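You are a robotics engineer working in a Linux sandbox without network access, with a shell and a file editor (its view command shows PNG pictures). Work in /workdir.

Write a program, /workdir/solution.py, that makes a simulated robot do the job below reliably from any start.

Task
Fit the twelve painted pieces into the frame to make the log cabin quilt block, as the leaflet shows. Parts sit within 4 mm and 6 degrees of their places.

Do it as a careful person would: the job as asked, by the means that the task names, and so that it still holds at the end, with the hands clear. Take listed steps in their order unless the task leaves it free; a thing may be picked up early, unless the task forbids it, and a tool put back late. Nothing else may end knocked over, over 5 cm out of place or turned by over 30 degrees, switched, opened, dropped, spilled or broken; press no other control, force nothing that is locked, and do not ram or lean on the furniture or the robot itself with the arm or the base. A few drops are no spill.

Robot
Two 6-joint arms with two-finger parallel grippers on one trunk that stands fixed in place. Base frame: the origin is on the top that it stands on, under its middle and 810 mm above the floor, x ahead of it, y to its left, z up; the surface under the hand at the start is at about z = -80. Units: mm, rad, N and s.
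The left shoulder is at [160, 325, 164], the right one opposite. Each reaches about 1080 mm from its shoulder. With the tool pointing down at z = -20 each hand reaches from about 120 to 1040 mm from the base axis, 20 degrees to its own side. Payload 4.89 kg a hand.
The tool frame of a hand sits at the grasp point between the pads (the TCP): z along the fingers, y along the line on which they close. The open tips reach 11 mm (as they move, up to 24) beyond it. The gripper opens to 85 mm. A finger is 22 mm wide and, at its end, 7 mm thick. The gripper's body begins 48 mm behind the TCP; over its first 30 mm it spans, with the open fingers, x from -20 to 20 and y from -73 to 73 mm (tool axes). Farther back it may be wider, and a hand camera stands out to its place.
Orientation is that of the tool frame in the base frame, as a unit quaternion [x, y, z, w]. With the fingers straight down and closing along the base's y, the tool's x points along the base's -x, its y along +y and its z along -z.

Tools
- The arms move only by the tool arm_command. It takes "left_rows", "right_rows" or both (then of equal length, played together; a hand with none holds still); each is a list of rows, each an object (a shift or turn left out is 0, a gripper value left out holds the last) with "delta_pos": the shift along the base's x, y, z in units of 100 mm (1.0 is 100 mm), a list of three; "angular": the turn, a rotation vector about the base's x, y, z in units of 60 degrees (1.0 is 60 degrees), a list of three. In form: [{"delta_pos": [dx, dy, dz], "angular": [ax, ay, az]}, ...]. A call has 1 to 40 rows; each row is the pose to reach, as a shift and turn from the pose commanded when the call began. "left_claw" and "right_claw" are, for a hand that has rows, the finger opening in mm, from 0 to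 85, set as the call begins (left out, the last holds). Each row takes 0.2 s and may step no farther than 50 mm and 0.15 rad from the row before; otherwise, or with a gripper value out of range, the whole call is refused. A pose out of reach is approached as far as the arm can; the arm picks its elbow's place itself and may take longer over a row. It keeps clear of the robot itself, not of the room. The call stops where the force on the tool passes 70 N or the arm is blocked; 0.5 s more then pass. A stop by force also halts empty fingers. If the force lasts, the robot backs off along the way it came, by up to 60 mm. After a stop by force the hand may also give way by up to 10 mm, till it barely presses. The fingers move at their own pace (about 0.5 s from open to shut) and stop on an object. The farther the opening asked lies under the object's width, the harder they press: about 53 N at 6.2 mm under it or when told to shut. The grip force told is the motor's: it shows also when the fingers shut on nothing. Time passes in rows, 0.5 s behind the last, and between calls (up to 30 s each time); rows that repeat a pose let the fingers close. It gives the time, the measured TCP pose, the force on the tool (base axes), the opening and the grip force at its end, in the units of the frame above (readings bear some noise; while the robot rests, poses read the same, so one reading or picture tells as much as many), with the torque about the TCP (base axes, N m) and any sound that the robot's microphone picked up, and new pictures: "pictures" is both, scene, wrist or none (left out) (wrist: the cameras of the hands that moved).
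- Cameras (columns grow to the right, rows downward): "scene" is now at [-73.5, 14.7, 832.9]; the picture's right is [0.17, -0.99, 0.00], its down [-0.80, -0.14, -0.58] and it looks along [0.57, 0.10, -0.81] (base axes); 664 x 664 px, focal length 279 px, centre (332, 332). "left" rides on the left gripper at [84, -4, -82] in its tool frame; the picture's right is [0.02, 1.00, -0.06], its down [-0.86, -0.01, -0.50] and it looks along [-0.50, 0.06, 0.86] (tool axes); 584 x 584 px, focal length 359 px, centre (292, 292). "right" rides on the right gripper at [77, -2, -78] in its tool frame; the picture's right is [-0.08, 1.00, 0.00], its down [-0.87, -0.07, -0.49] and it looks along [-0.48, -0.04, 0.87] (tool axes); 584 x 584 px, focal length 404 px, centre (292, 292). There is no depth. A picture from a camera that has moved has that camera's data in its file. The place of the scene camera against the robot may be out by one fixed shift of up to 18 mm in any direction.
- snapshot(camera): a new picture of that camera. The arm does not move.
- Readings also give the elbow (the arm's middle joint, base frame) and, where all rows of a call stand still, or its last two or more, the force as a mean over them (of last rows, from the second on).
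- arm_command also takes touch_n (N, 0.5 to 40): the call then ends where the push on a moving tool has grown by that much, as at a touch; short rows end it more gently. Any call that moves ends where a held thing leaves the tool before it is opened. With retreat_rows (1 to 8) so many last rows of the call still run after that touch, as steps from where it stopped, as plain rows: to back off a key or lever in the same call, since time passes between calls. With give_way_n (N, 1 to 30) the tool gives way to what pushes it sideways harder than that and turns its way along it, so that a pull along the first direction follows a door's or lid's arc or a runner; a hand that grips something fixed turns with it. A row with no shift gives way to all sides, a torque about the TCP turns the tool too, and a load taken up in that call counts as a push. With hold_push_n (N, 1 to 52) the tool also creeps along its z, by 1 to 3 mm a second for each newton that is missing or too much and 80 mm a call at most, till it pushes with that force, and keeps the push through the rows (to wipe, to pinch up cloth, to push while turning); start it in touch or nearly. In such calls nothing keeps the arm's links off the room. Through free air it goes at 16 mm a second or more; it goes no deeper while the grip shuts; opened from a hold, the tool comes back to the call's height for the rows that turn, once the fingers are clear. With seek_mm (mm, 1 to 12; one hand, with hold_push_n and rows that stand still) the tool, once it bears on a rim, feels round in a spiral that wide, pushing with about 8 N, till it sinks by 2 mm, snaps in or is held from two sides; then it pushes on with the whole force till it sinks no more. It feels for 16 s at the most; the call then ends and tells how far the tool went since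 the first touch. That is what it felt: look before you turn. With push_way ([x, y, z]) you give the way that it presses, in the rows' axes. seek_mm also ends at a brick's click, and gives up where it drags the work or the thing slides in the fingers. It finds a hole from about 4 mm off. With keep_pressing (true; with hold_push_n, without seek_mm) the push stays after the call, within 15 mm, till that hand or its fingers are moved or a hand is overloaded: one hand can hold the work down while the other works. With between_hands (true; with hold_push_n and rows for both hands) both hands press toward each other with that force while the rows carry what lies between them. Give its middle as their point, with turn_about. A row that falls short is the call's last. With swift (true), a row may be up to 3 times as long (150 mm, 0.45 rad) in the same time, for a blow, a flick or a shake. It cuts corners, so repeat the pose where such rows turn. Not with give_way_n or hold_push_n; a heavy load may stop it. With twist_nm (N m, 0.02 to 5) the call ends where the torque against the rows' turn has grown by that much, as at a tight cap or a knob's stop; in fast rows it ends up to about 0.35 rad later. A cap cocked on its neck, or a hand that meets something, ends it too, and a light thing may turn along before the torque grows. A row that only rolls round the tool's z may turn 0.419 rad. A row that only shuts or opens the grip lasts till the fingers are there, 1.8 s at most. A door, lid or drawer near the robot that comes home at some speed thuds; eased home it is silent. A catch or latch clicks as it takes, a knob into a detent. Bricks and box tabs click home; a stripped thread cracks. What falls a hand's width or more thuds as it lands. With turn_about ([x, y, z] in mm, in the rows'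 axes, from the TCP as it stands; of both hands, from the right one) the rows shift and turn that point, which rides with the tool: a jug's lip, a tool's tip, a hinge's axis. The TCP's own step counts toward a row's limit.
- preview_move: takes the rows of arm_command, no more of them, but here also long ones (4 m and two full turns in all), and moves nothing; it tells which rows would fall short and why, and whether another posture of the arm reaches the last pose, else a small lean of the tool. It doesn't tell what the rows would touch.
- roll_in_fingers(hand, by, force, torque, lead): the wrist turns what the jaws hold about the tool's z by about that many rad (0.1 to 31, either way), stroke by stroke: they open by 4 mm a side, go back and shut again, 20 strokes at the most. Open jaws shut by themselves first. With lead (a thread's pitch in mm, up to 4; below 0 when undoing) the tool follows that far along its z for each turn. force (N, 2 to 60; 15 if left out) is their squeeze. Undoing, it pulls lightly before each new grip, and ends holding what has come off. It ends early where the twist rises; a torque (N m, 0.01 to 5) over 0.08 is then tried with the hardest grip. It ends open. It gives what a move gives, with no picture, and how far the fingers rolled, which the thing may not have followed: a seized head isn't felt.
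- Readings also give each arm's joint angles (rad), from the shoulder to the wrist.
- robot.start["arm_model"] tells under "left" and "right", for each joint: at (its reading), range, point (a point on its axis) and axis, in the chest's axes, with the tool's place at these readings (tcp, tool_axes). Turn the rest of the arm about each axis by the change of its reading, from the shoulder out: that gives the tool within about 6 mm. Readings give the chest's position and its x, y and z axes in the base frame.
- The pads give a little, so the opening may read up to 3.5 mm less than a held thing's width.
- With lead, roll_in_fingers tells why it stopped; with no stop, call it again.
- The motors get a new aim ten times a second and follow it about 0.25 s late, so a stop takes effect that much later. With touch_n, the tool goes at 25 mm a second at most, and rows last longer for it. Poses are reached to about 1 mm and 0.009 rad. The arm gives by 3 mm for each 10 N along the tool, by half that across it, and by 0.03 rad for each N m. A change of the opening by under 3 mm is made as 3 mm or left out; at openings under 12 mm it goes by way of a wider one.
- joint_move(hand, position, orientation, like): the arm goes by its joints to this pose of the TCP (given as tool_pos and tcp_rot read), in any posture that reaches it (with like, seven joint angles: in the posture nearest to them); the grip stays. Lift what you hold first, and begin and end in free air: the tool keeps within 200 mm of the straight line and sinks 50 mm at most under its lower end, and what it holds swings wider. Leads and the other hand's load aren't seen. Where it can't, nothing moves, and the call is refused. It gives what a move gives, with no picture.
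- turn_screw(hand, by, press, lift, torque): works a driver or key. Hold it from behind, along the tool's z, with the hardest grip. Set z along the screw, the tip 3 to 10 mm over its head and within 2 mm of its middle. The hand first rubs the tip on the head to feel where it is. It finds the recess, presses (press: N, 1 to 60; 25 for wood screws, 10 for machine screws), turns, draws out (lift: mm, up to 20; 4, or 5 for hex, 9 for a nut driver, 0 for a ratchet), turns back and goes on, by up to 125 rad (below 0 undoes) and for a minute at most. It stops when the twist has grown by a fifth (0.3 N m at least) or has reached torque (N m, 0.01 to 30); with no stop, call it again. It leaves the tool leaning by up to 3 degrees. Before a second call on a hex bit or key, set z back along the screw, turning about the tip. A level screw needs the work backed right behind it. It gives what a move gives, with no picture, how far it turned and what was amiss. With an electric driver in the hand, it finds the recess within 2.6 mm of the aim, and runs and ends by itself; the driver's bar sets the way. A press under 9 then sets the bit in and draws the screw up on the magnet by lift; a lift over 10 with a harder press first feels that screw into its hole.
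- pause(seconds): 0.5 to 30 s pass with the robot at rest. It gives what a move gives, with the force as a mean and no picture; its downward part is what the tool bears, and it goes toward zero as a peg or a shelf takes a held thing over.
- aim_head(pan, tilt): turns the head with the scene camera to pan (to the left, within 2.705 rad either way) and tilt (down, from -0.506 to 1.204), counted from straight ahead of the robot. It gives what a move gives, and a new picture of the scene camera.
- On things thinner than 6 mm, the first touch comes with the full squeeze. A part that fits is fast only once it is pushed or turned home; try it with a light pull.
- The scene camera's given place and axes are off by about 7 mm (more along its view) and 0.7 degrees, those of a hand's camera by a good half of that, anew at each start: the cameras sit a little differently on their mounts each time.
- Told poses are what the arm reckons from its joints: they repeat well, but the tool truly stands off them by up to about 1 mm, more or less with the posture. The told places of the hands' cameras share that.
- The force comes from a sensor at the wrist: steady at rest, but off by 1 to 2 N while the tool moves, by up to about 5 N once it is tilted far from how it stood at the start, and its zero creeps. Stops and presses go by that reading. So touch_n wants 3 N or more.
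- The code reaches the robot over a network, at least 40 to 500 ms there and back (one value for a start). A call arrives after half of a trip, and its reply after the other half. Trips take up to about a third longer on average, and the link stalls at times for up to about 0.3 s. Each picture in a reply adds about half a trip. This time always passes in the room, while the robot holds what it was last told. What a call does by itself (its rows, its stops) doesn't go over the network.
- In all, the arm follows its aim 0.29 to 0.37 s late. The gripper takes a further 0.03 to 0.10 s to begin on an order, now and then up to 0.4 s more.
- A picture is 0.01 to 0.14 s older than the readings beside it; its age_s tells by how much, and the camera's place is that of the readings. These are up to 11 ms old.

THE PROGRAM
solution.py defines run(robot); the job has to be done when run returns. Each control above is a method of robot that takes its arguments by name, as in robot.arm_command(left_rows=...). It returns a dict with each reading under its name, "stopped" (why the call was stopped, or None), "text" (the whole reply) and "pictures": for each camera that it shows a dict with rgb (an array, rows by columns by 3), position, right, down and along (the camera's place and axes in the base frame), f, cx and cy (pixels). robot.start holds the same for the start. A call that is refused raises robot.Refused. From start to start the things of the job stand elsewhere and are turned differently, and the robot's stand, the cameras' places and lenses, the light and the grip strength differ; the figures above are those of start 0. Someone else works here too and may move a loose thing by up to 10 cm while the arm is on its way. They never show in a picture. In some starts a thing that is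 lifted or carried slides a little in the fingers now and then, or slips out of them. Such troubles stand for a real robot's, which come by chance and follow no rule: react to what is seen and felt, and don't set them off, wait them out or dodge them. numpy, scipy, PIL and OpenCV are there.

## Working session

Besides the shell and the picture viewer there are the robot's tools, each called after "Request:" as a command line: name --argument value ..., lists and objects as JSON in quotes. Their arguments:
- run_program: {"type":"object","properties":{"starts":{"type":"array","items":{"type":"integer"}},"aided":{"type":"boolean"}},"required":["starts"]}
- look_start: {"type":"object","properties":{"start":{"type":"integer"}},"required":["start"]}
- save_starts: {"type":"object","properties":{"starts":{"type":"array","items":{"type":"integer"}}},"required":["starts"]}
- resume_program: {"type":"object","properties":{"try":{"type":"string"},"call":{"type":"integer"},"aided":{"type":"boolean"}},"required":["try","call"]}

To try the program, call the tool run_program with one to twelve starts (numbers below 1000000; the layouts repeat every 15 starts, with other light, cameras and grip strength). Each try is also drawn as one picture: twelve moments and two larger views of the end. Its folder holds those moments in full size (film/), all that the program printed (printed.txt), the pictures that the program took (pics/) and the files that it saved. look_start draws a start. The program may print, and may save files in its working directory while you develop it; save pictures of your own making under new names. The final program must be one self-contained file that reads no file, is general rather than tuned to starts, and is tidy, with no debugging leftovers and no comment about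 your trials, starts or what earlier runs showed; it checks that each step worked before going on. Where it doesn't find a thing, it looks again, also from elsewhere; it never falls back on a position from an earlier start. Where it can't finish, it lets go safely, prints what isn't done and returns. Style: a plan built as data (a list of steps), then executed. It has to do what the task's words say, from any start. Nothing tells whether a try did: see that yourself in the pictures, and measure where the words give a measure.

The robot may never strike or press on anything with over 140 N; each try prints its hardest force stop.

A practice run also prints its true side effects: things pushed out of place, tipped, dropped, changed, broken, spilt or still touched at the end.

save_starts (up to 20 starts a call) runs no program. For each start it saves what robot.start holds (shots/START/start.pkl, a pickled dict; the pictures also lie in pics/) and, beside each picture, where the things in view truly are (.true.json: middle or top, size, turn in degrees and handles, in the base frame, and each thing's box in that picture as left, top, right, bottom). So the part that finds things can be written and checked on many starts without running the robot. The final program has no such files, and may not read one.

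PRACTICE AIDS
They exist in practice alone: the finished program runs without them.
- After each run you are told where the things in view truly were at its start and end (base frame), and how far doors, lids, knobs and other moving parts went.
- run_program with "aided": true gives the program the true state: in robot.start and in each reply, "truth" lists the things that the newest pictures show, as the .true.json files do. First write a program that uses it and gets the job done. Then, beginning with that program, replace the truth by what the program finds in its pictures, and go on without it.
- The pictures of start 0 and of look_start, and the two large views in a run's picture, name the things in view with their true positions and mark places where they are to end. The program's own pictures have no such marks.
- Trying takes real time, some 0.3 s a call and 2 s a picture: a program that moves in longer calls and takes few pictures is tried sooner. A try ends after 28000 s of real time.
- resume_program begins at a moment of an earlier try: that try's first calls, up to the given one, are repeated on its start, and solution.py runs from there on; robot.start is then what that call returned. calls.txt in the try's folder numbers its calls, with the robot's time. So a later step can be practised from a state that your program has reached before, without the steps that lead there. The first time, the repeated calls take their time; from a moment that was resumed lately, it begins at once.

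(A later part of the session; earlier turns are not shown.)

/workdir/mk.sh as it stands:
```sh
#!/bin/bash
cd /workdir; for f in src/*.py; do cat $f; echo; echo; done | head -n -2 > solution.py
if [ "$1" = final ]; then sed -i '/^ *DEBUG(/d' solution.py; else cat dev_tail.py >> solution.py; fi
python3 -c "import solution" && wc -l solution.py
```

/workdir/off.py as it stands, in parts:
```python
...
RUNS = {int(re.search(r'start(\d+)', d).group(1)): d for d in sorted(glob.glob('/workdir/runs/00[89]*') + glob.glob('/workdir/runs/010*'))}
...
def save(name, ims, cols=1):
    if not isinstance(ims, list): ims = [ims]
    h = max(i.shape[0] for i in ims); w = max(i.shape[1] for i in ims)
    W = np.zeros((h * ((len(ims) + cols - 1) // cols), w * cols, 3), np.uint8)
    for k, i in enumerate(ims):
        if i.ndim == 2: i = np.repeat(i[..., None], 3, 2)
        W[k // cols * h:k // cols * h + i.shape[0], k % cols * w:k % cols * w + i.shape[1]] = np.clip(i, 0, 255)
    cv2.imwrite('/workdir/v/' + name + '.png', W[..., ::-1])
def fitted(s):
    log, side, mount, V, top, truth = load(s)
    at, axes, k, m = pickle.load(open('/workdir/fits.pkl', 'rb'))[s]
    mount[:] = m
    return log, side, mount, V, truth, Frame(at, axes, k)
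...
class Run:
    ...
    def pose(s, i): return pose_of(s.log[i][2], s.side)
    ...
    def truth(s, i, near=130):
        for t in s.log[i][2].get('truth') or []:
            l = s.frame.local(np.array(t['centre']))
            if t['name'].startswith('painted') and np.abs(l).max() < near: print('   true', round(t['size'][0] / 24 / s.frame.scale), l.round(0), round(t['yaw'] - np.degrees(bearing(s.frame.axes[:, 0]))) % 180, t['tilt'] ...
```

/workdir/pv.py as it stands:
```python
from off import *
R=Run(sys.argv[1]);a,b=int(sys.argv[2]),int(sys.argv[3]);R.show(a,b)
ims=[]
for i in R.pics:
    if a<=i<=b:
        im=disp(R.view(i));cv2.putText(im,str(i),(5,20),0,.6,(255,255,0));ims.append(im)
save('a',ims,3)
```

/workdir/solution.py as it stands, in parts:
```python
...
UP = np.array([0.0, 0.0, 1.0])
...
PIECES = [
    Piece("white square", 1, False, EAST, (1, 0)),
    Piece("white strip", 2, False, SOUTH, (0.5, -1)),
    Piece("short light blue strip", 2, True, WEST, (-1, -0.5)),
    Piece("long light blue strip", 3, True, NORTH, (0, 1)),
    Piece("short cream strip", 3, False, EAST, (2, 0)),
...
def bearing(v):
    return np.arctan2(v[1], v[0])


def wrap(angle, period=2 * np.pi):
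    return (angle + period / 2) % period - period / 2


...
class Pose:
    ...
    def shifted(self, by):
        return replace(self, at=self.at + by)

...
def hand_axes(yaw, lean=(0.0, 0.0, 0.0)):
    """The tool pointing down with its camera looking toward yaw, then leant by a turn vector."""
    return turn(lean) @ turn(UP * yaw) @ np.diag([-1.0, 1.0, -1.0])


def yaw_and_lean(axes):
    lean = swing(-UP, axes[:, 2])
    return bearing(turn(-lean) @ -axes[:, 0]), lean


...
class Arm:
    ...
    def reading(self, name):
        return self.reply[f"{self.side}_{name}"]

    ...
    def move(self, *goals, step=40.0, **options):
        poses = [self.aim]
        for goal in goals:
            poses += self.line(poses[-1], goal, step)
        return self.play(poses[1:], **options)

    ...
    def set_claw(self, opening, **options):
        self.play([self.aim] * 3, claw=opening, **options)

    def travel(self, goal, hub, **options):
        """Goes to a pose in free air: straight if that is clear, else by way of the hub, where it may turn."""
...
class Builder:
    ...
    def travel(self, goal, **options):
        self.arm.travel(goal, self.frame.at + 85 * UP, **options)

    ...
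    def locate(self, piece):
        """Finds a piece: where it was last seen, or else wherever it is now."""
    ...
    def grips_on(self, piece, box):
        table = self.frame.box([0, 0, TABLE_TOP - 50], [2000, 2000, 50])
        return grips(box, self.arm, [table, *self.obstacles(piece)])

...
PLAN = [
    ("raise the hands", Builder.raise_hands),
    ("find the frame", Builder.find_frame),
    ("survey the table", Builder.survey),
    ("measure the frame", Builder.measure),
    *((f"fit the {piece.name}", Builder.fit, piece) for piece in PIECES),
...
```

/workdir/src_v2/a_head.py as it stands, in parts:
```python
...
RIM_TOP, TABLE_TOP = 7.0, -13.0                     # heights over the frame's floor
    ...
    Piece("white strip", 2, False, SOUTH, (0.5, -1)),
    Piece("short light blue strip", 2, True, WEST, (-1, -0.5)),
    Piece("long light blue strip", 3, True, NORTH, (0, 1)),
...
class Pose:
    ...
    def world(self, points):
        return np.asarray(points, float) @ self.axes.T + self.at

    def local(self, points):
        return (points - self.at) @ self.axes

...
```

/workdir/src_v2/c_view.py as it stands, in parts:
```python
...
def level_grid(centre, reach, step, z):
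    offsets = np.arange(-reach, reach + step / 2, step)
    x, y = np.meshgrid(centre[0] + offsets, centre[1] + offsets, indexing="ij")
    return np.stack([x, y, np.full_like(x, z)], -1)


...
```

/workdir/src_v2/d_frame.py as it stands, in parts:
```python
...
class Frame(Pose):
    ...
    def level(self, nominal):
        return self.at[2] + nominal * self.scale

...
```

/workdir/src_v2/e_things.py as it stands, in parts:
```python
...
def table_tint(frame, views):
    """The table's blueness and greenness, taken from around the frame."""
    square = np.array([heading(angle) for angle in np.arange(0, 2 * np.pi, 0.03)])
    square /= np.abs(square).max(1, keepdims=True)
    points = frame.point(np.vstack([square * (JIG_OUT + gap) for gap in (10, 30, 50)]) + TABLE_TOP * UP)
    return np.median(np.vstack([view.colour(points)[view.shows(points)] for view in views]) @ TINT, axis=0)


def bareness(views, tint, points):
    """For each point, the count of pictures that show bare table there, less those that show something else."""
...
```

```bash
cd /workdir && for s in 28 15 24; do echo == $s; grep -v "frame moved\|held\|inspect\| in \[\|-1[23]\.[0-9]*\] " runs/015_start$s/debug.txt | cut -c1-150 | sed 's/array//; s/  */ /g; s/light blue/lb/; s/ strip//' | awk '/true load/{printf "%s", $0; next} / load/{sub(/^[^ ]* load/,""); sub(/\] .*/,"]"); printf "%s", $0; next} {print}'; done
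```

```text
== 28
[25] true load (([ 0.49, -0.18, 22.5 ]), 0) [ 0.41 -0. 21.69][31] white square [2.86 4.17 0. ] 0.067 0.0 []
[34] pushed [22.79 3.82 26.91] 29.0 22.5 1
[38] pushed [-0.03 16.46 26.81] 31.0 14.5 1
[41] white square [ 0.43 -0.5 0. ] 0.005 0.0 []
[50] true load (([-8.09, 0.55, 21. ]), 0) [-8.49 -0.26 21.3 ][56] white [0.02 0.09 0. ] 0.0 0.0 []
[60] ** The short lb: it isn't where it was.
[70] true load (([-0.25, 0.58, 21.8 ]), 0) [-0.02 -0.13 21.18][76] short lb [-4.53 1.22 0. ] 0.018 0.0 []
[79] pushed [-34.58 0.99 26.23] 42.0 34.2 1
[83] pushed [ 5.88 14.93 26.93] 28.0 14.5 1
[86] short lb [-0.04 -0.74 0. ] 0.006 0.0 []
[95] true load (([ 0.1 , 0.04, 21. ]), 0) [ 0.45 0.11 21.38][101] long lb [0.08 0.55 0. ] 0.021 0.0 []
[121] true load (([-0.22, 0.24, 22.2 ]), 0) [ 0.11 0.17 21.89][127] short cream [0.94 0.48 0. ] 0.011 0.0 []
[139] true load (([ 0.41, 0.25, 21.2 ]), 0) [ 0.28 -0.33 20.92][145] long cream [0.19 0.32 0. ] 0.009 0.0 []
[153] true load (([ 0.54, -0.55, 21.9 ]), 0) [ 0.35 -0.14 21.41][163] short blue [-0.08 1.14 0. ] 0.01 0.0 []
[173] true load (([ 0.85, 0.08, 22.1 ]), 0) [ 0.55 0.01 21.63][179] long blue [-0.59 -0.74 0. ] 0.01 0.0 []
[187] true load (([ 0.41, 0.22, 21.9 ]), 1) [ 0.25 -0.07 21.24][193] short grey [ 0.16 -0.18 0. ] 0.004 0.0 []
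[202] true load (([ 0.44, 0.33, 21.2 ]), 1) [ 1.09 0.07 21.67][208] long grey [ 2.36 -0.63 0. ] 0.001 0.0 []
[216] true load (([ 0.31, 0.46, 22.3 ]), 1) [ 0.44 -0.09 21.29][226] short navy [0.66 0.03 0. ] 0.005 0.0 []
[249] true load (([ 0.79, -0.27, 22.5 ]), 0) [ 0.56 0.14 21.99][259] long navy [0.18 0.06 0. ] 0.0 0.0 []
[260] ** The block is complete.
[261] ** RESULT 12 mm [0.6 0.7 0.7 0.7 0.2 0.3 1.2 1.4 0.8 0.8 1.1 0.6] deg 0.8 tilts [0] cpu 143 t 862.2
== 15
[25] true load (([ 0.39, 0.14, 21.4 ]), 0) [-0.43 -0. 21.91][31] white square [-0.18 -0.32 0. ] 0.006 0.0 []
[39] true load (([ 0.91, 0.05, 21.9 ]), 0) [-0.25 -0.05 21.61][45] white [-0.15 0.26 0. ] 0.0 0.0 []
[54] true load (([-0.55, -0.16, 21.8 ]), 0) [-0.17 0.2 21.63][60] short lb [0.19 7.67 0. ] 0.004 0.0 []
[63] pushed [ 5.59 15.35 26.33] 33.0 13.9 1
[66] short lb [ 0.59 -0.74 0. ] 0.007 0.0 []
[74] true load (([ 0.8 , -0.03, 22.1 ]), 0) [-0.33 0.09 21.8 ][80] long lb [ 0.06 -0.51 0. ] 0.011 0.0 []
[100] true load (([-0.16, -0.37, 21.2 ]), 0) [ 0.29 0.19 21.49][106] short cream [-0.12 -0.57 0. ] 0.003 0.0 []
[131] true load (([ 1.23, 0.08, 21.6 ]), 0) [-0.02 0.01 21.65][137] long cream [-0.94 -0.91 0. ] 0.003 0.0 []
[145] true load (([ 0.34, 0.24, 21.3 ]), 0) [ 0.33 -0.35 21.33][155] short blue [0.16 0.15 0. ] 0.012 0.0 []
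[166] true load (([-0.14, -0.02, 21.6 ]), 0) [ 0.02 -0.24 21.18][172] long blue [-0.04 1.46 0. ] 0.002 0.0 []
[180] true load (([ 0.17, -0.75, 22.4 ]), 0) [ 0.03 0.33 21.59][190] short grey [ 0.21 -1.61 0. ] 0.019 0.0 []
[198] true load (([-0.41, -0.01, 21.7 ]), 0) [ 0.83 0.02 21.36][204] long grey [ 1.82 -1.18 4.3 ] 0.092 5.3 []
[207] pushed [78.24 -1.03 26.12] 83.0 77.5 1
[211] pushed [ 5.49 15.53 26.32] 25.0 13.9 1
[214] long grey [ 0.63 -1.32 0. ] 0.001 0.0 []
[223] true load (([ 0.54, -0.32, 21.8 ]), 0) [-0.19 0.27 21.81][229] short navy [0.98 1.03 0. ] 0.001 0.0 []
[237] true load (([ 0.09, 0.38, 22.1 ]), 0) [-0.16 0.1 22.02][247] long navy [0.34 0.93 0. ] 0.001 0.0 []
[248] ** The block is complete.
[249] ** RESULT 12 mm [0.8 0.9 0.9 0.5 0.8 0.6 1. 0.7 0.9 0.6 0.7 1.3] deg 0.8 tilts [0] cpu 110 t 700.9
== 24
[19] white square [130.69 -67.86 -10.76] 0.26 10.1 []
[25] ** The white square: it slipped out of the fingers.
[99] ** Stopped: the white square is nowhere to be seen. Not done: fit the white square, fit the white, fit the short lb strip, fit the 
[100] ** RESULT 12 mm [1043.8 143.5 169.4 182.3 131. 193.2 190.7 280.8 350.8 331.4 411.1 303.1] deg 35.6 tilts [0, 90] cpu 118 t 440.8
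```

```bash
cd /workdir && python3 pv.py 015_start24 19 29 | cut -c1-190; python3 - <<'E'
from off import *
R=Run('015_start24')
for i in (21,25,28,29):
    for t in R.log[i][2]['truth']:
        if 'square' in t['name']: print(i,t, R.frame.local(np.array(t['centre'])))
print(R.log[25][2]['text'][-400:])
print([np.round(r['delta_pos'],2) for r in R.log[25][1]['right_rows']])
E
```

```text
19 73.3 6 {'right_claw': 85.0} [ -88.01 -177.76  101.73] [2.82 0.17] [-0.2, -0.3, 0.0] 84.9 0.0  *
20 77.3 5 {} [ -42.62 -140.92   61.32] [-344.3    -3.46] [-0.4, -0.2, -0.1] 84.9 0.1  
21 79.3 4 {'right_claw': 33.9} [ -42.53 -140.71   25.82] [-344.3    -3.46] [0.7, -0.4, -0.4] 33.5 0.0  *
22 83.7 15 {'touch_n': 4.0} [ -43.41 -131.05   -2.28] [-344.3    -3.46] [0.5, 0.0, 0.1] 33.5 0.0  
23 85.9 4 {'right_claw': 19.7} [ -44.22 -131.01   -2.38] [-344.3    -3.46] [0.2, -0.4, -0.3] 23.9 30.4  
24 88.6 8 {} [ -43.6  -131.26   59.22] [-344.3    -3.46] [-0.3, -0.5, 0.1] 23.9 30.2  
25 90.6 5 {} [  -7.23 -160.95   59.59] [-173.18  -22.24] [0.3, -0.3, -0.3] 19.2 0.1 stopped in row 5 (right hand): the held thing left the tool; the comma 
26 92.8 4 {'right_claw': 27.2} [  -7.24 -160.85   59.19] [-173.18  -22.24] [0.3, -0.7, -0.5] 27.3 0.0  
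27 95.5 8 {} [  -6.38 -165.29  119.29] [-173.18  -22.24] [0.0, 0.1, -0.9] 27.3 0.0  
28 97.7 5 {'right_claw': 85.0} [  41.1  -127.63  163.73] [ 0.15 -2.82] [0.1, -0.1, -0.1] 84.9 0.0  *
29 100.3 6 {'right_claw': 85.0} [ -52.21 -205.33  164.13] [ 1.49 -1.34] [0.6, 0.1, -0.3] 84.9 0.1  *
21 {'name': 'painted square', 'centre': [794.0, -184.0, -59.0], 'size': [24.0, 24.0, 18.0], 'yaw': -83.0, 'tilt': 11, 'foot_top_z': [-71.0, -48.0]} [ -43.53 -131.16   -1.67]
25 {'name': 'painted square', 'centre': [770.0, -71.0, -179.0], 'size': [24.0, 24.0, 18.0], 'yaw': 75.0, 'tilt': 122, 'foot_top_z': [-194.0, -163.0]} [ -10.5  -241.86 -121.67]
28 {'name': 'painted square', 'centre': [330.0, 318.0, -788.0], 'size': [24.0, 24.0, 18.0], 'yaw': 162.0, 'tilt': 90, 'foot_top_z': [-800.0, -777.0]} [ 459.42 -594.13 -730.67]
29 {'name': 'painted square', 'centre': [330.0, 318.0, -788.0], 'size': [24.0, 24.0, 18.0], 'yaw': 162.0, 'tilt': 90, 'foot_top_z': [-800.0, -777.0]} [ 459.42 -594.13 -730.67]
ht_joint angles: [0.248, 0.81, 0.0, 1.269, 2.058, 1.744, -1.428]
right_elbow: [356.9, -337.2, 457.1]
right joints allow a turn about the tool's z of: [4.363, -1.571]
chest position: [-0.0, -0.1, 163.8]
chest axes: [[1.0, 0.0, 0.0], [0.0, 1.0, 0.0], [0.0, 0.0, 1.0]]
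head pan, tilt: [-0.293, 0.84]
stopped in row 5 (right hand): the held thing left the tool; the commanded pose is now the measured one
[array([-0.05,  0.04,  0.  ]), array([-0.17,  0.15,  0.01]), array([-0.3 ,  0.25,  0.01]), array([-0.34,  0.29,  0.01]), array([-0.34,  0.29,  0.01])]
```

View /workdir/v/a.png

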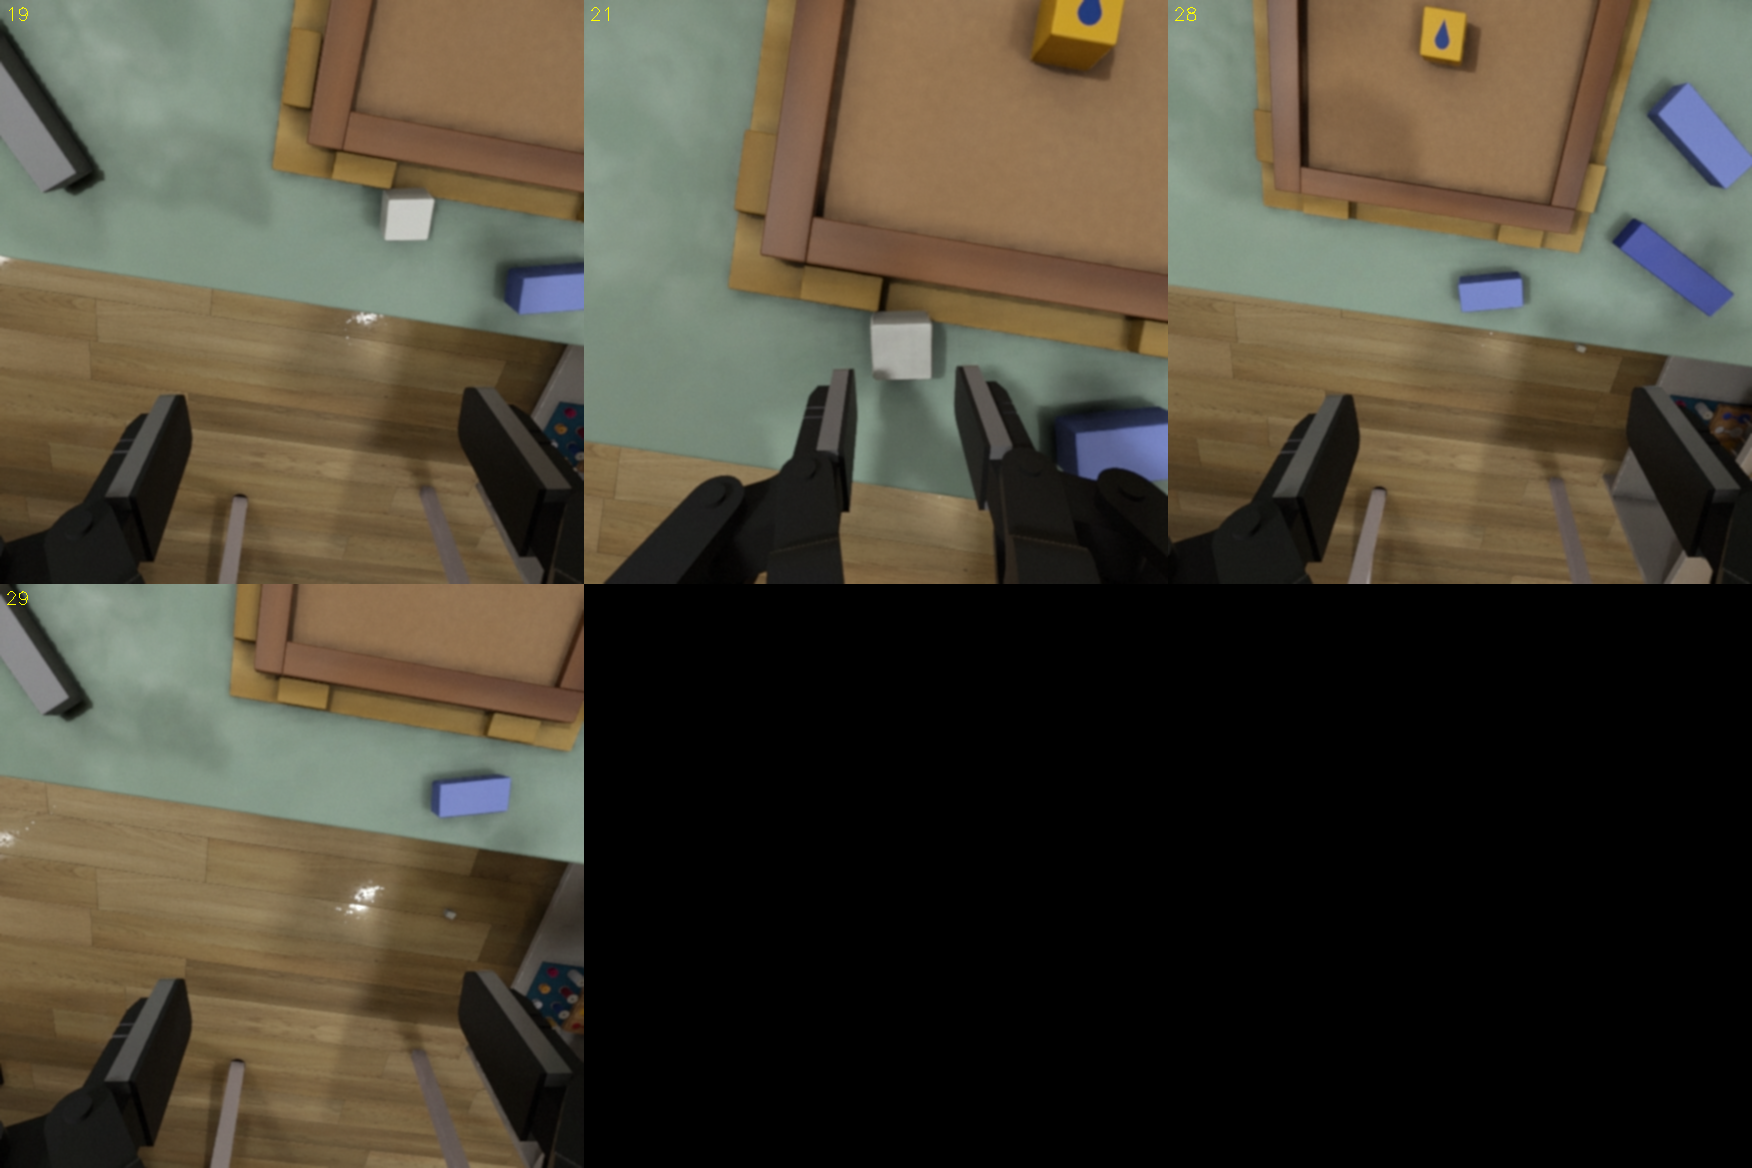

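```bash
cd /workdir && cat > t22.py <<'E'
from off import *
for d in sorted(sum((glob.glob(f'runs/{a}*') for a in sys.argv[1:]),[])):
    try: R=Run(d[5:])
    except Exception as e: continue
    hold=[];n=0;T=0
    for i,(nm,k,r) in enumerate(R.log[:-1]):
        h=r[R.side+'_finger_force']>8 and r[R.side+'_width']>10
        if h:
            p=R.pose(i); t=min((t for t in r['truth'] if t['name'].startswith('painted')),key=lambda t:np.linalg.norm(p.world([0,0,22])-t['centre']))
            hold.append((i,r['time_s'],p.local(np.array(t['centre'])),t['tilt'],r[R.side+'_width']))
        elif hold:
            L=np.array([x[2] for x in hold]); n+=1; T+=hold[-1][1]-hold[0][1]
            dropped=R.side+'_claw' not in k
            if np.ptp(L,axis=0).max()>1.7 or dropped: print('  ',d[5:],hold[0][0],'DROP' if dropped else '',round(r['time_s']-hold[0][1],1),[(tuple(x[2].round(0)[[0,2]].tolist()),x[3]) for x in hold])
            hold=[]
    print(d,n,'lifts',round(T),'s')
E
python3 t22.py 011 012 013 014 015; python3 pv.py 015_start15 54 58 | cut -c1-150;  python3 pv.py 015_start28 70 74 | cut -c1-150; python3 - <<'E'
from off import *
R=Run('015_start15')
for i in (55,56,57,58): print(i); R.truth(i,60)
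R=Run('015_start28')
for i in (27,28,29,72,73,74): print(i); R.truth(i,60)
E
```

```text
runs/011_start28 18 lifts 203 s
runs/012_start28 4 lifts 52 s
runs/013_start20 14 lifts 191 s
   013_start28 86 DROP 4.9 [((0.0, 29.0), 0), ((0.0, 29.0), 0)]
runs/013_start28 4 lifts 41 s
   014_start15 218 DROP 12.6 [((0.0, 29.0), 0), ((0.0, 29.0), 0), ((0.0, 29.0), 0), ((0.0, 29.0), 0)]
runs/014_start15 16 lifts 209 s
   014_start21 53  16.7 [((0.0, 28.0), 0), ((0.0, 28.0), 0), ((1.0, 28.0), 0), ((1.0, 28.0), 1), ((1.0, 29.0), 1), ((1.0, 28.0), 1)]
   014_start21 68  16.5 [((1.0, 28.0), 0), ((1.0, 28.0), 0), ((0.0, 29.0), 0), ((1.0, 29.0), 0), ((1.0, 29.0), 0), ((1.0, 28.0), 0)]
   014_start21 203  14.0 [((-53.0, 48.0), 2), ((-50.0, 53.0), 6), ((-49.0, 54.0), 7), ((-49.0, 54.0), 7), ((-51.0, 49.0), 5)]
   014_start21 215  24.8 [((-17.0, 28.0), 0), ((-17.0, 29.0), 0), ((-15.0, 29.0), 0), ((-16.0, 28.0), 0), ((-15.0, 29.0), 1), ((-16.0, 29.0), 3), ((-15.0, 28.0), 3), ((-16.0, 28.0), 1), ((-16.0, 28.0), 0)]
runs/014_start21 14 lifts 211 s
runs/014_start22 15 lifts 210 s
   014_start24 102 DROP 6.4 [((0.0, 29.0), 0), ((0.0, 30.0), 0)]
   014_start24 134 DROP 5.0 [((0.0, 29.0), 0), ((0.0, 29.0), 0)]
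   014_start24 144 DROP 2.2 [((31.0, 31.0), 0)]
   014_start24 247 DROP 6.7 [((-0.0, 28.0), 0), ((0.0, 29.0), 0)]
   014_start24 259 DROP 5.3 [((-0.0, 28.0), 0), ((-0.0, 29.0), 0)]
runs/014_start24 19 lifts 227 s
runs/014_start27 15 lifts 211 s
   014_start28 232 DROP 5.0 [((1.0, 29.0), 0), ((0.0, 28.0), 0)]
   014_start28 242 DROP 1.4 [((0.0, 30.0), 17)]
runs/014_start28 15 lifts 201 s
runs/015_start15 14 lifts 158 s
   015_start24 23 DROP 4.7 [((0.0, 23.0), 11), ((0.0, 24.0), 11)]
runs/015_start24 1 lifts 3 s
runs/015_start28 13 lifts 163 s
54 160.9 14 {} [-30.5  -11.69  38.98] [ 0.99 -2.65] [0.5, 0.3, -0.3] 21.6 22.9  *
55 164.4 12 {'touch_n': 4.0} [-30.2  -11.03  18.78] [ 0.99 -2.65] [0.2, 0.2, 0.2] 21.6 23.2  
56 166.7 8 {'touch_n': 4.0} [-22.48 -11.06  18.08] [ 0.16 -4.47] [0.5, 0.7, 0.1] 21.6 23.0  
57 168.2 4 {'left_claw': 23.2} [-22.48 -11.06  18.08] [ 0.16 -4.47] [0.0, 0.5, 0.3] 22.8 0.0  
58 170.5 8 {} [-22.4  -11.27  78.18] [ 0.16 -4.47] [-0.1, 0.2, -0.1] 22.8 0.0  
70 221.2 11 {} [-31.42 -11.5   40.08] [1.43 1.39] [-0.4, -0.1, 0.9] 22.8 28.8  *
71 224.9 12 {'touch_n': 4.0} [-31.33 -11.29  19.38] [1.44 1.39] [-0.1, 0.6, 0.7] 22.8 28.4  
72 227.4 8 {'touch_n': 4.0} [-24.42 -11.25  19.38] [1.44 1.39] [0.0, 0.3, 0.7] 22.8 29.0  
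73 229.1 4 {'right_claw': 24.4} [-24.42 -11.25  19.28] [1.44 1.39] [0.0, 0.5, 0.9] 24.8 0.4  
74 231.6 8 {} [-23.82 -11.44  79.38] [1.44 1.39] [0.0, 0.3, 0.5] 24.8 0.6  
55
   true 1 [22.  0.  9.] 0 0
   true 2 [ 10. -22.   9.] 0 0
   true 2 [-30. -11.  21.] 90 0
56
   true 1 [22.  0.  9.] 0 0
   true 2 [ 10. -22.   9.] 0 0
   true 2 [-23. -11.  21.] 90 0
57
   true 1 [22.  0.  9.] 0 0
   true 2 [ 10. -22.   9.] 0 0
   true 2 [-30. -11.   9.] 90 0
58
   true 1 [22.  0.  9.] 0 0
   true 2 [ 10. -22.   9.] 0 0
   true 2 [-30. -11.   9.] 90 0
27
   true 1 [23.  0. 21.] 179 0
28
   true 1 [28. -3.  9.] 176 0
29
   true 1 [28. -3.  9.] 176 0
72
   true 1 [22. -1.  9.] 0 0
   true 2 [ 10. -23.   9.] 0 0
   true 2 [-24. -12.  22.] 89 0
73
   true 1 [22. -1.  9.] 0 0
   true 2 [ 10. -23.   9.] 0 0
   true 2 [-26. -16.   9.] 91 0
74
   true 1 [22. -1.  9.] 0 0
   true 2 [ 10. -23.   9.] 0 0
   true 2 [-26. -16.   9.] 91 0
```

```bash
cd /workdir && ./mk.sh && cat >> solution.py <<'E'

def _lifts(b):
    arm = b.arm
    spots = [b.frame.world([x, y, 0]) for x, y in ((0, -45), (0, 45))]
    piece = PIECES[3]
    b.locate(piece)
    grip = next(b.grips_on(piece, b.places[piece]))
    at = b.places[piece].at
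    b.travel(grip.hand.shifted(60 * UP))
    def true():
        return min((t for t in arm.reply['truth'] if t['name'].startswith('painted') and round(t['size'][0] / 24 / b.frame.scale) == 3), key=lambda t: np.linalg.norm(at - t['centre']))
    for n in range(45):
        t = true(); at = np.array(t['centre'])
        yaw = yaw_and_lean(arm.aim.axes)[0]; yaw += wrap(np.radians(t['yaw']) - yaw, np.pi)
        hand = Pose(at + 19 * UP, hand_axes(yaw))
        arm.move(hand.shifted(40 * UP), hand, claw=40, step=20)
        w = 23.5 * b.frame.scale
        arm.set_claw(w - 4.2)
        log = [arm.pose.local(np.array(true()['centre'])).round(0)]
        yaw += wrap(bearing(b.frame.axes[:, 0]) - yaw, np.pi)
        goal = Pose(spots[n % 2] + 29 * UP, hand_axes(yaw))
        arm.move(Pose(np.r_[hand.at[:2], goal.at[2] + 35], hand.axes), step=12)
        arm.move(*(goal.shifted(b.frame.axes @ [x, 0, 35]) for x in (60, -60, 60, -60, 0)), step=20)
        at = arm.pose.world([0, 0, 19])
        log.append(arm.pose.local(np.array(true()['centre'])).round(0))
        if np.abs(log[1] - log[0]).max() > 1.5 or true()['tilt'] != t['tilt']: DEBUG('**', n, *log, t['tilt'], true()['tilt'], arm.holds, arm.reading('finger_force'), (arm.reply['stopped'] or '')[:20])
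        if arm.holds:
            arm.move(goal, step=10)
        arm.set_claw(40)
        arm.move(arm.aim.shifted(40 * UP))
PLAN[4:] = [("lifts", _lifts)]
E
```

```text
1524 solution.py
```

Request:
run_program --starts '[28,15,24]' --aided true

```text
start 28: the program ran to its end; ended at 986 s after 336 calls; force stops 0; side effects: none; picture: runs/016_start28/film.png
truly, at the start (base frame, mm): painted square middle [459.0, -250.0, -66.0], turned 147.0 degrees; painted strip middle [667.0, -408.0, -66.0], turned 88.0 degrees; painted strip middle [664.0, -78.0, -66.0], turned 61.0 degrees; painted strip middle [329.0, -90.0, -66.0], turned -11.0 degrees; painted strip middle [895.0, -428.0, -66.0], turned 166.0 degrees; painted strip middle [793.0, -325.0, -66.0], turned 178.0 degrees; painted strip middle [422.0, -117.0, -66.0], turned -116.0 degrees; painted strip middle [776.0, -389.0, -66.0], turned 177.0 degrees; painted strip middle [830.0, -99.0, -66.0], turned 18.0 degrees; painted strip middle [300.0, -166.0, -66.0], turned 172.0 degrees; painted strip middle [375.0, -370.0, -66.0], turned -169.0 degrees; painted strip middle [845.0, -206.0, -66.0], turned -180.0 degrees; block leaflet middle [533.0, -552.0, 67.0], turned 180.0 degrees; block frame middle [617.0, -238.0, -58.0], turned 179.0 degrees
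truly, at the end (base frame, mm): painted square middle [459.0, -250.0, -66.0], turned 147.0 degrees; painted strip middle [667.0, -408.0, -66.0], turned 88.0 degrees; painted strip middle [664.0, -78.0, -66.0], turned 61.0 degrees; painted strip middle [618.0, -180.0, -53.0], turned -1.0 degrees; painted strip middle [895.0, -428.0, -66.0], turned 166.0 degrees; painted strip middle [793.0, -325.0, -66.0], turned 178.0 degrees; painted strip middle [422.0, -117.0, -66.0], turned -116.0 degrees; painted strip middle [776.0, -389.0, -66.0], turned 177.0 degrees; painted strip middle [830.0, -99.0, -66.0], turned 18.0 degrees; painted strip middle [300.0, -166.0, -66.0], turned 172.0 degrees; painted strip middle [375.0, -370.0, -66.0], turned -169.0 degrees; painted strip middle [845.0, -206.0, -66.0], turned -180.0 degrees; block frame middle [617.0, -238.0, -58.0], turned 178.0 degrees; block leaflet middle [533.0, -552.0, 67.0], turned 180.0 degrees
[335] The block is complete.

start 15: the program ran to its end; ended at 911 s after 337 calls; force stops 0; side effects: none; picture: runs/016_start15/film.png
truly, at the start (base frame, mm): painted square middle [850.0, 310.0, -72.0], turned -171.0 degrees; painted strip middle [566.0, 353.0, -72.0], turned 147.0 degrees; painted strip middle [968.0, 407.0, -72.0], turned -87.0 degrees; painted strip middle [413.0, 277.0, -72.0], turned -167.0 degrees; painted strip middle [996.0, 737.0, -72.0], turned 41.0 degrees; painted strip middle [1027.0, 660.0, -72.0], turned 76.0 degrees; painted strip middle [493.0, 439.0, -72.0], turned -130.0 degrees; painted strip middle [962.0, 498.0, -72.0], turned -138.0 degrees; painted strip middle [850.0, 667.0, -72.0], turned -42.0 degrees; painted strip middle [590.0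, 542.0, -72.0], turned -139.0 degrees; painted strip middle [679.0, 187.0, -72.0], turned 75.0 degrees; painted strip middle [913.0, 553.0, -72.0], turned -153.0 degrees; block frame middle [746.0, 429.0, -64.0], turned -139.0 degrees
truly, at the end (base frame, mm): painted square middle [850.0, 310.0, -72.0], turned -171.0 degrees; painted strip middle [566.0, 353.0, -72.0], turned 147.0 degrees; painted strip middle [968.0, 407.0, -72.0], turned -87.0 degrees; painted strip middle [709.0, 472.0, -59.0], turned -140.0 degrees; painted strip middle [493.0, 439.0, -72.0], turned -130.0 degrees; painted strip middle [962.0, 498.0, -72.0], turned -138.0 degrees; painted strip middle [590.0, 542.0, -72.0], turned -139.0 degrees; painted strip middle [679.0, 187.0, -72.0], turned 75.0 degrees; block frame middle [746.0, 428.0, -64.0], turned -139.0 degrees; block leaflet middle [921.0, 146.0, 52.0], turned -130.0 degrees
[336] The block is complete.

start 24: the program ran to its end; ended at 1040 s after 332 calls; force stops 0; side effects: none; picture: runs/016_start24/film.png
truly, at the start (base frame, mm): painted square middle [794.0, -184.0, -59.0], turned -83.0 degrees; painted strip middle [557.0, -374.0, -61.0], turned 119.0 degrees; painted strip middle [696.0, -147.0, -61.0], turned 10.0 degrees; painted strip middle [567.0, -268.0, -61.0], turned 144.0 degrees; painted strip middle [911.0, -392.0, -61.0], turned 174.0 degrees; painted strip middle [731.0, -484.0, -61.0], turned 173.0 degrees; painted strip middle [559.0, -176.0, -61.0], turned -31.0 degrees; painted strip middle [995.0, -468.0, -61.0], turned -165.0 degrees; painted strip middle [1011.0, -238.0, -61.0], turned -59.0 degrees; painted strip middle [403.0, -252.0, -61.0], turned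 85.0 degrees; painted strip middle [424.0, -434.0, -61.0], turned 89.0 degrees; painted strip middle [1034.0, -342.0, -61.0], turned -179.0 degrees; block leaflet middle [732.0, -641.0, 70.0], turned 174.0 degrees; block frame middle [739.0, -324.0, -53.0], turned 175.0 degrees
truly, at the end (base frame, mm): painted square middle [794.0, -184.0, -59.0], turned -83.0 degrees; painted strip middle [557.0, -374.0, -61.0], turned 119.0 degrees; painted strip middle [696.0, -147.0, -61.0], turned 10.0 degrees; painted strip middle [744.0, -266.0, -48.0], turned 176.0 degrees; painted strip middle [911.0, -392.0, -61.0], turned 174.0 degrees; painted strip middle [731.0, -484.0, -61.0], turned 173.0 degrees; painted strip middle [559.0, -176.0, -61.0], turned -31.0 degrees; painted strip middle [995.0, -468.0, -61.0], turned -165.0 degrees; painted strip middle [1011.0, -238.0, -61.0], turned -59.0 degrees; painted strip middle [403.0, -252.0, -61.0], turned 85.0 degrees; painted strip middle [424.0, -434.0, -61.0], turned 89.0 degrees; painted strip middle [1034.0, -342.0, -61.0], turned -179.0 degrees; block frame middle [740.0, -325.0, -53.0], turned 175.0 degrees; block leaflet middle [732.0, -641.0, 70.0], turned 174.0 degrees
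[331] The block is complete.
```

```bash
cd /workdir && grep '\*\*' runs/016_*/debug.txt | grep -v RESULT | cut -c1-170
```

```text
runs/016_start15/debug.txt:[67] ** 6 [ 0.  0. 19.] [ 0.  0. 20.] 0 1 True 24.6 
runs/016_start15/debug.txt:[109] ** 12 [-0.  0. 19.] [-0. -0. 20.] 0 1 True 24.5 
runs/016_start15/debug.txt:[116] ** 13 [ 0. -0. 19.] [ 1.  0. 19.] 0 1 True 24.7 
runs/016_start15/debug.txt:[130] ** 15 [-0. -1. 19.] [-0.  1. 20.] 0 0 True 25.0 
runs/016_start15/debug.txt:[235] ** 30 [ 0. -0. 19.] [ 0.  0. 20.] 0 1 True 24.8 
runs/016_start15/debug.txt:[319] ** 42 [ 0. -0. 19.] [ 1. -0. 20.] 0 1 True 25.1 
runs/016_start15/debug.txt:[336] ** The block is complete.
runs/016_start24/debug.txt:[25] ** 0 [-0.  0. 20.] [ 3. -1. 55.] 0 0 False 0.0 stopped in row 18 (r
runs/016_start24/debug.txt:[101] ** 11 [ 0.  0. 19.] [-0. -0. 20.] 0 1 True 34.8 
runs/016_start24/debug.txt:[150] ** 18 [ 0.  0. 19.] [-42.   3.  55.] 0 0 False 0.0 stopped in row 19 (r
runs/016_start24/debug.txt:[156] ** 19 [-1.  0. 19.] [ 1. -0. 19.] 0 0 True 30.6 
runs/016_start24/debug.txt:[163] ** 20 [-0.  0. 19.] [42. 11. 55.] 0 0 False 0.0 stopped in row 30 (r
runs/016_start24/debug.txt:[211] ** 27 [ 0.  0. 19.] [45.  5. 55.] 0 0 False 0.1 stopped in row 12 (r
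runs/016_start24/debug.txt:[217] ** 28 [ 0. -0. 19.] [-13.  -3.  52.] 0 6 False 0.0 stopped in row 17 (r
runs/016_start24/debug.txt:[331] ** The block is complete.
runs/016_start28/debug.txt:[89] ** 9 [-0. -0. 20.] [ 0.  1. 20.] 0 1 True 38.8 
runs/016_start28/debug.txt:[257] ** 33 [-0. -0. 19.] [37. -0. 55.] 0 0 False 0.0 stopped in row 29 (r
runs/016_start28/debug.txt:[270] ** 35 [ 0.  0. 20.] [-7. 12. 52.] 0 6 False 0.2 stopped in row 8 (ri
runs/016_start28/debug.txt:[335] ** The block is complete.
```

```bash
cd /workdir && grep -h "held" runs/01[345]*/debug.txt | grep -v "\*\*" | sed 's/.*held //' | awk '{gsub(/[][]/," "); s=($2=="nan"?0.7:$2)+($3=="nan"?0.7:$3); if (s<1.65||$1>0) print}' ; cat > t23.py <<'E'
from off import *
from scipy.spatial import ConvexHull
ims=[]
for s in sorted(RUNS):
    log, side, mount, V, truth, frame = fitted(s)
    tint=table_tint(frame,V); V=V[:7]
    grid=level_grid(frame.at,560,8,frame.level(TABLE_TOP))
    bare=bareness(V,tint,grid)>0
    lab,n=ndimage.label(ndimage.binary_opening(bare,iterations=2))
    near=np.abs(frame.local(grid)).max(-1)<200
    keep=np.isin(lab,lab[near&(lab>0)])
    eq=ConvexHull(grid[keep][:,:2]).equations
    inside=-(grid[...,:2]@eq[:,:2].T+eq[:,2]).max(-1)
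    im=np.stack([bare*120,keep*200,(inside>0)*100+(inside>70)*100],-1).astype(np.uint8)
    ims.append(cv2.resize(im,None,fx=2,fy=2,interpolation=0))
    P=np.array([t['centre'] for t in truth if t['name'].startswith('painted')])
    print(s,np.sort(-(P[:,:2]@eq[:,:2].T+eq[:,2]).max(-1))[:5].round())
save('a',ims,5)
E
python3 t23.py
```

```text
0   nan 0.8  0.66 0.72 
0  1.   0.58 1.   0.48 
0  0.8   nan 1.   0.64 
0 [ 22.  38.  74.  96. 138.]
6 [ 32.  36.  48. 100. 148.]
16 [ 42.  46.  62. 126. 133.]
17 [ 53.  63.  68. 110. 119.]
18 [ 39.  57. 122. 137. 147.]
19 [40. 60. 60. 83. 88.]
20 [ 28.  57.  81.  87. 101.]
22 [ 31.  43.  85. 129. 133.]
23 [29. 36. 55. 65. 75.]
24 [ 38.  67.  79. 103. 109.]
25 [ 32.  44.  47.  83. 102.]
26 [31. 50. 51. 60. 96.]
27 [ 28.  35.  73.  97. 102.]
28 [ 49.  66.  70.  94. 130.]
29 [ 39.  43.  86.  90. 130.]
```

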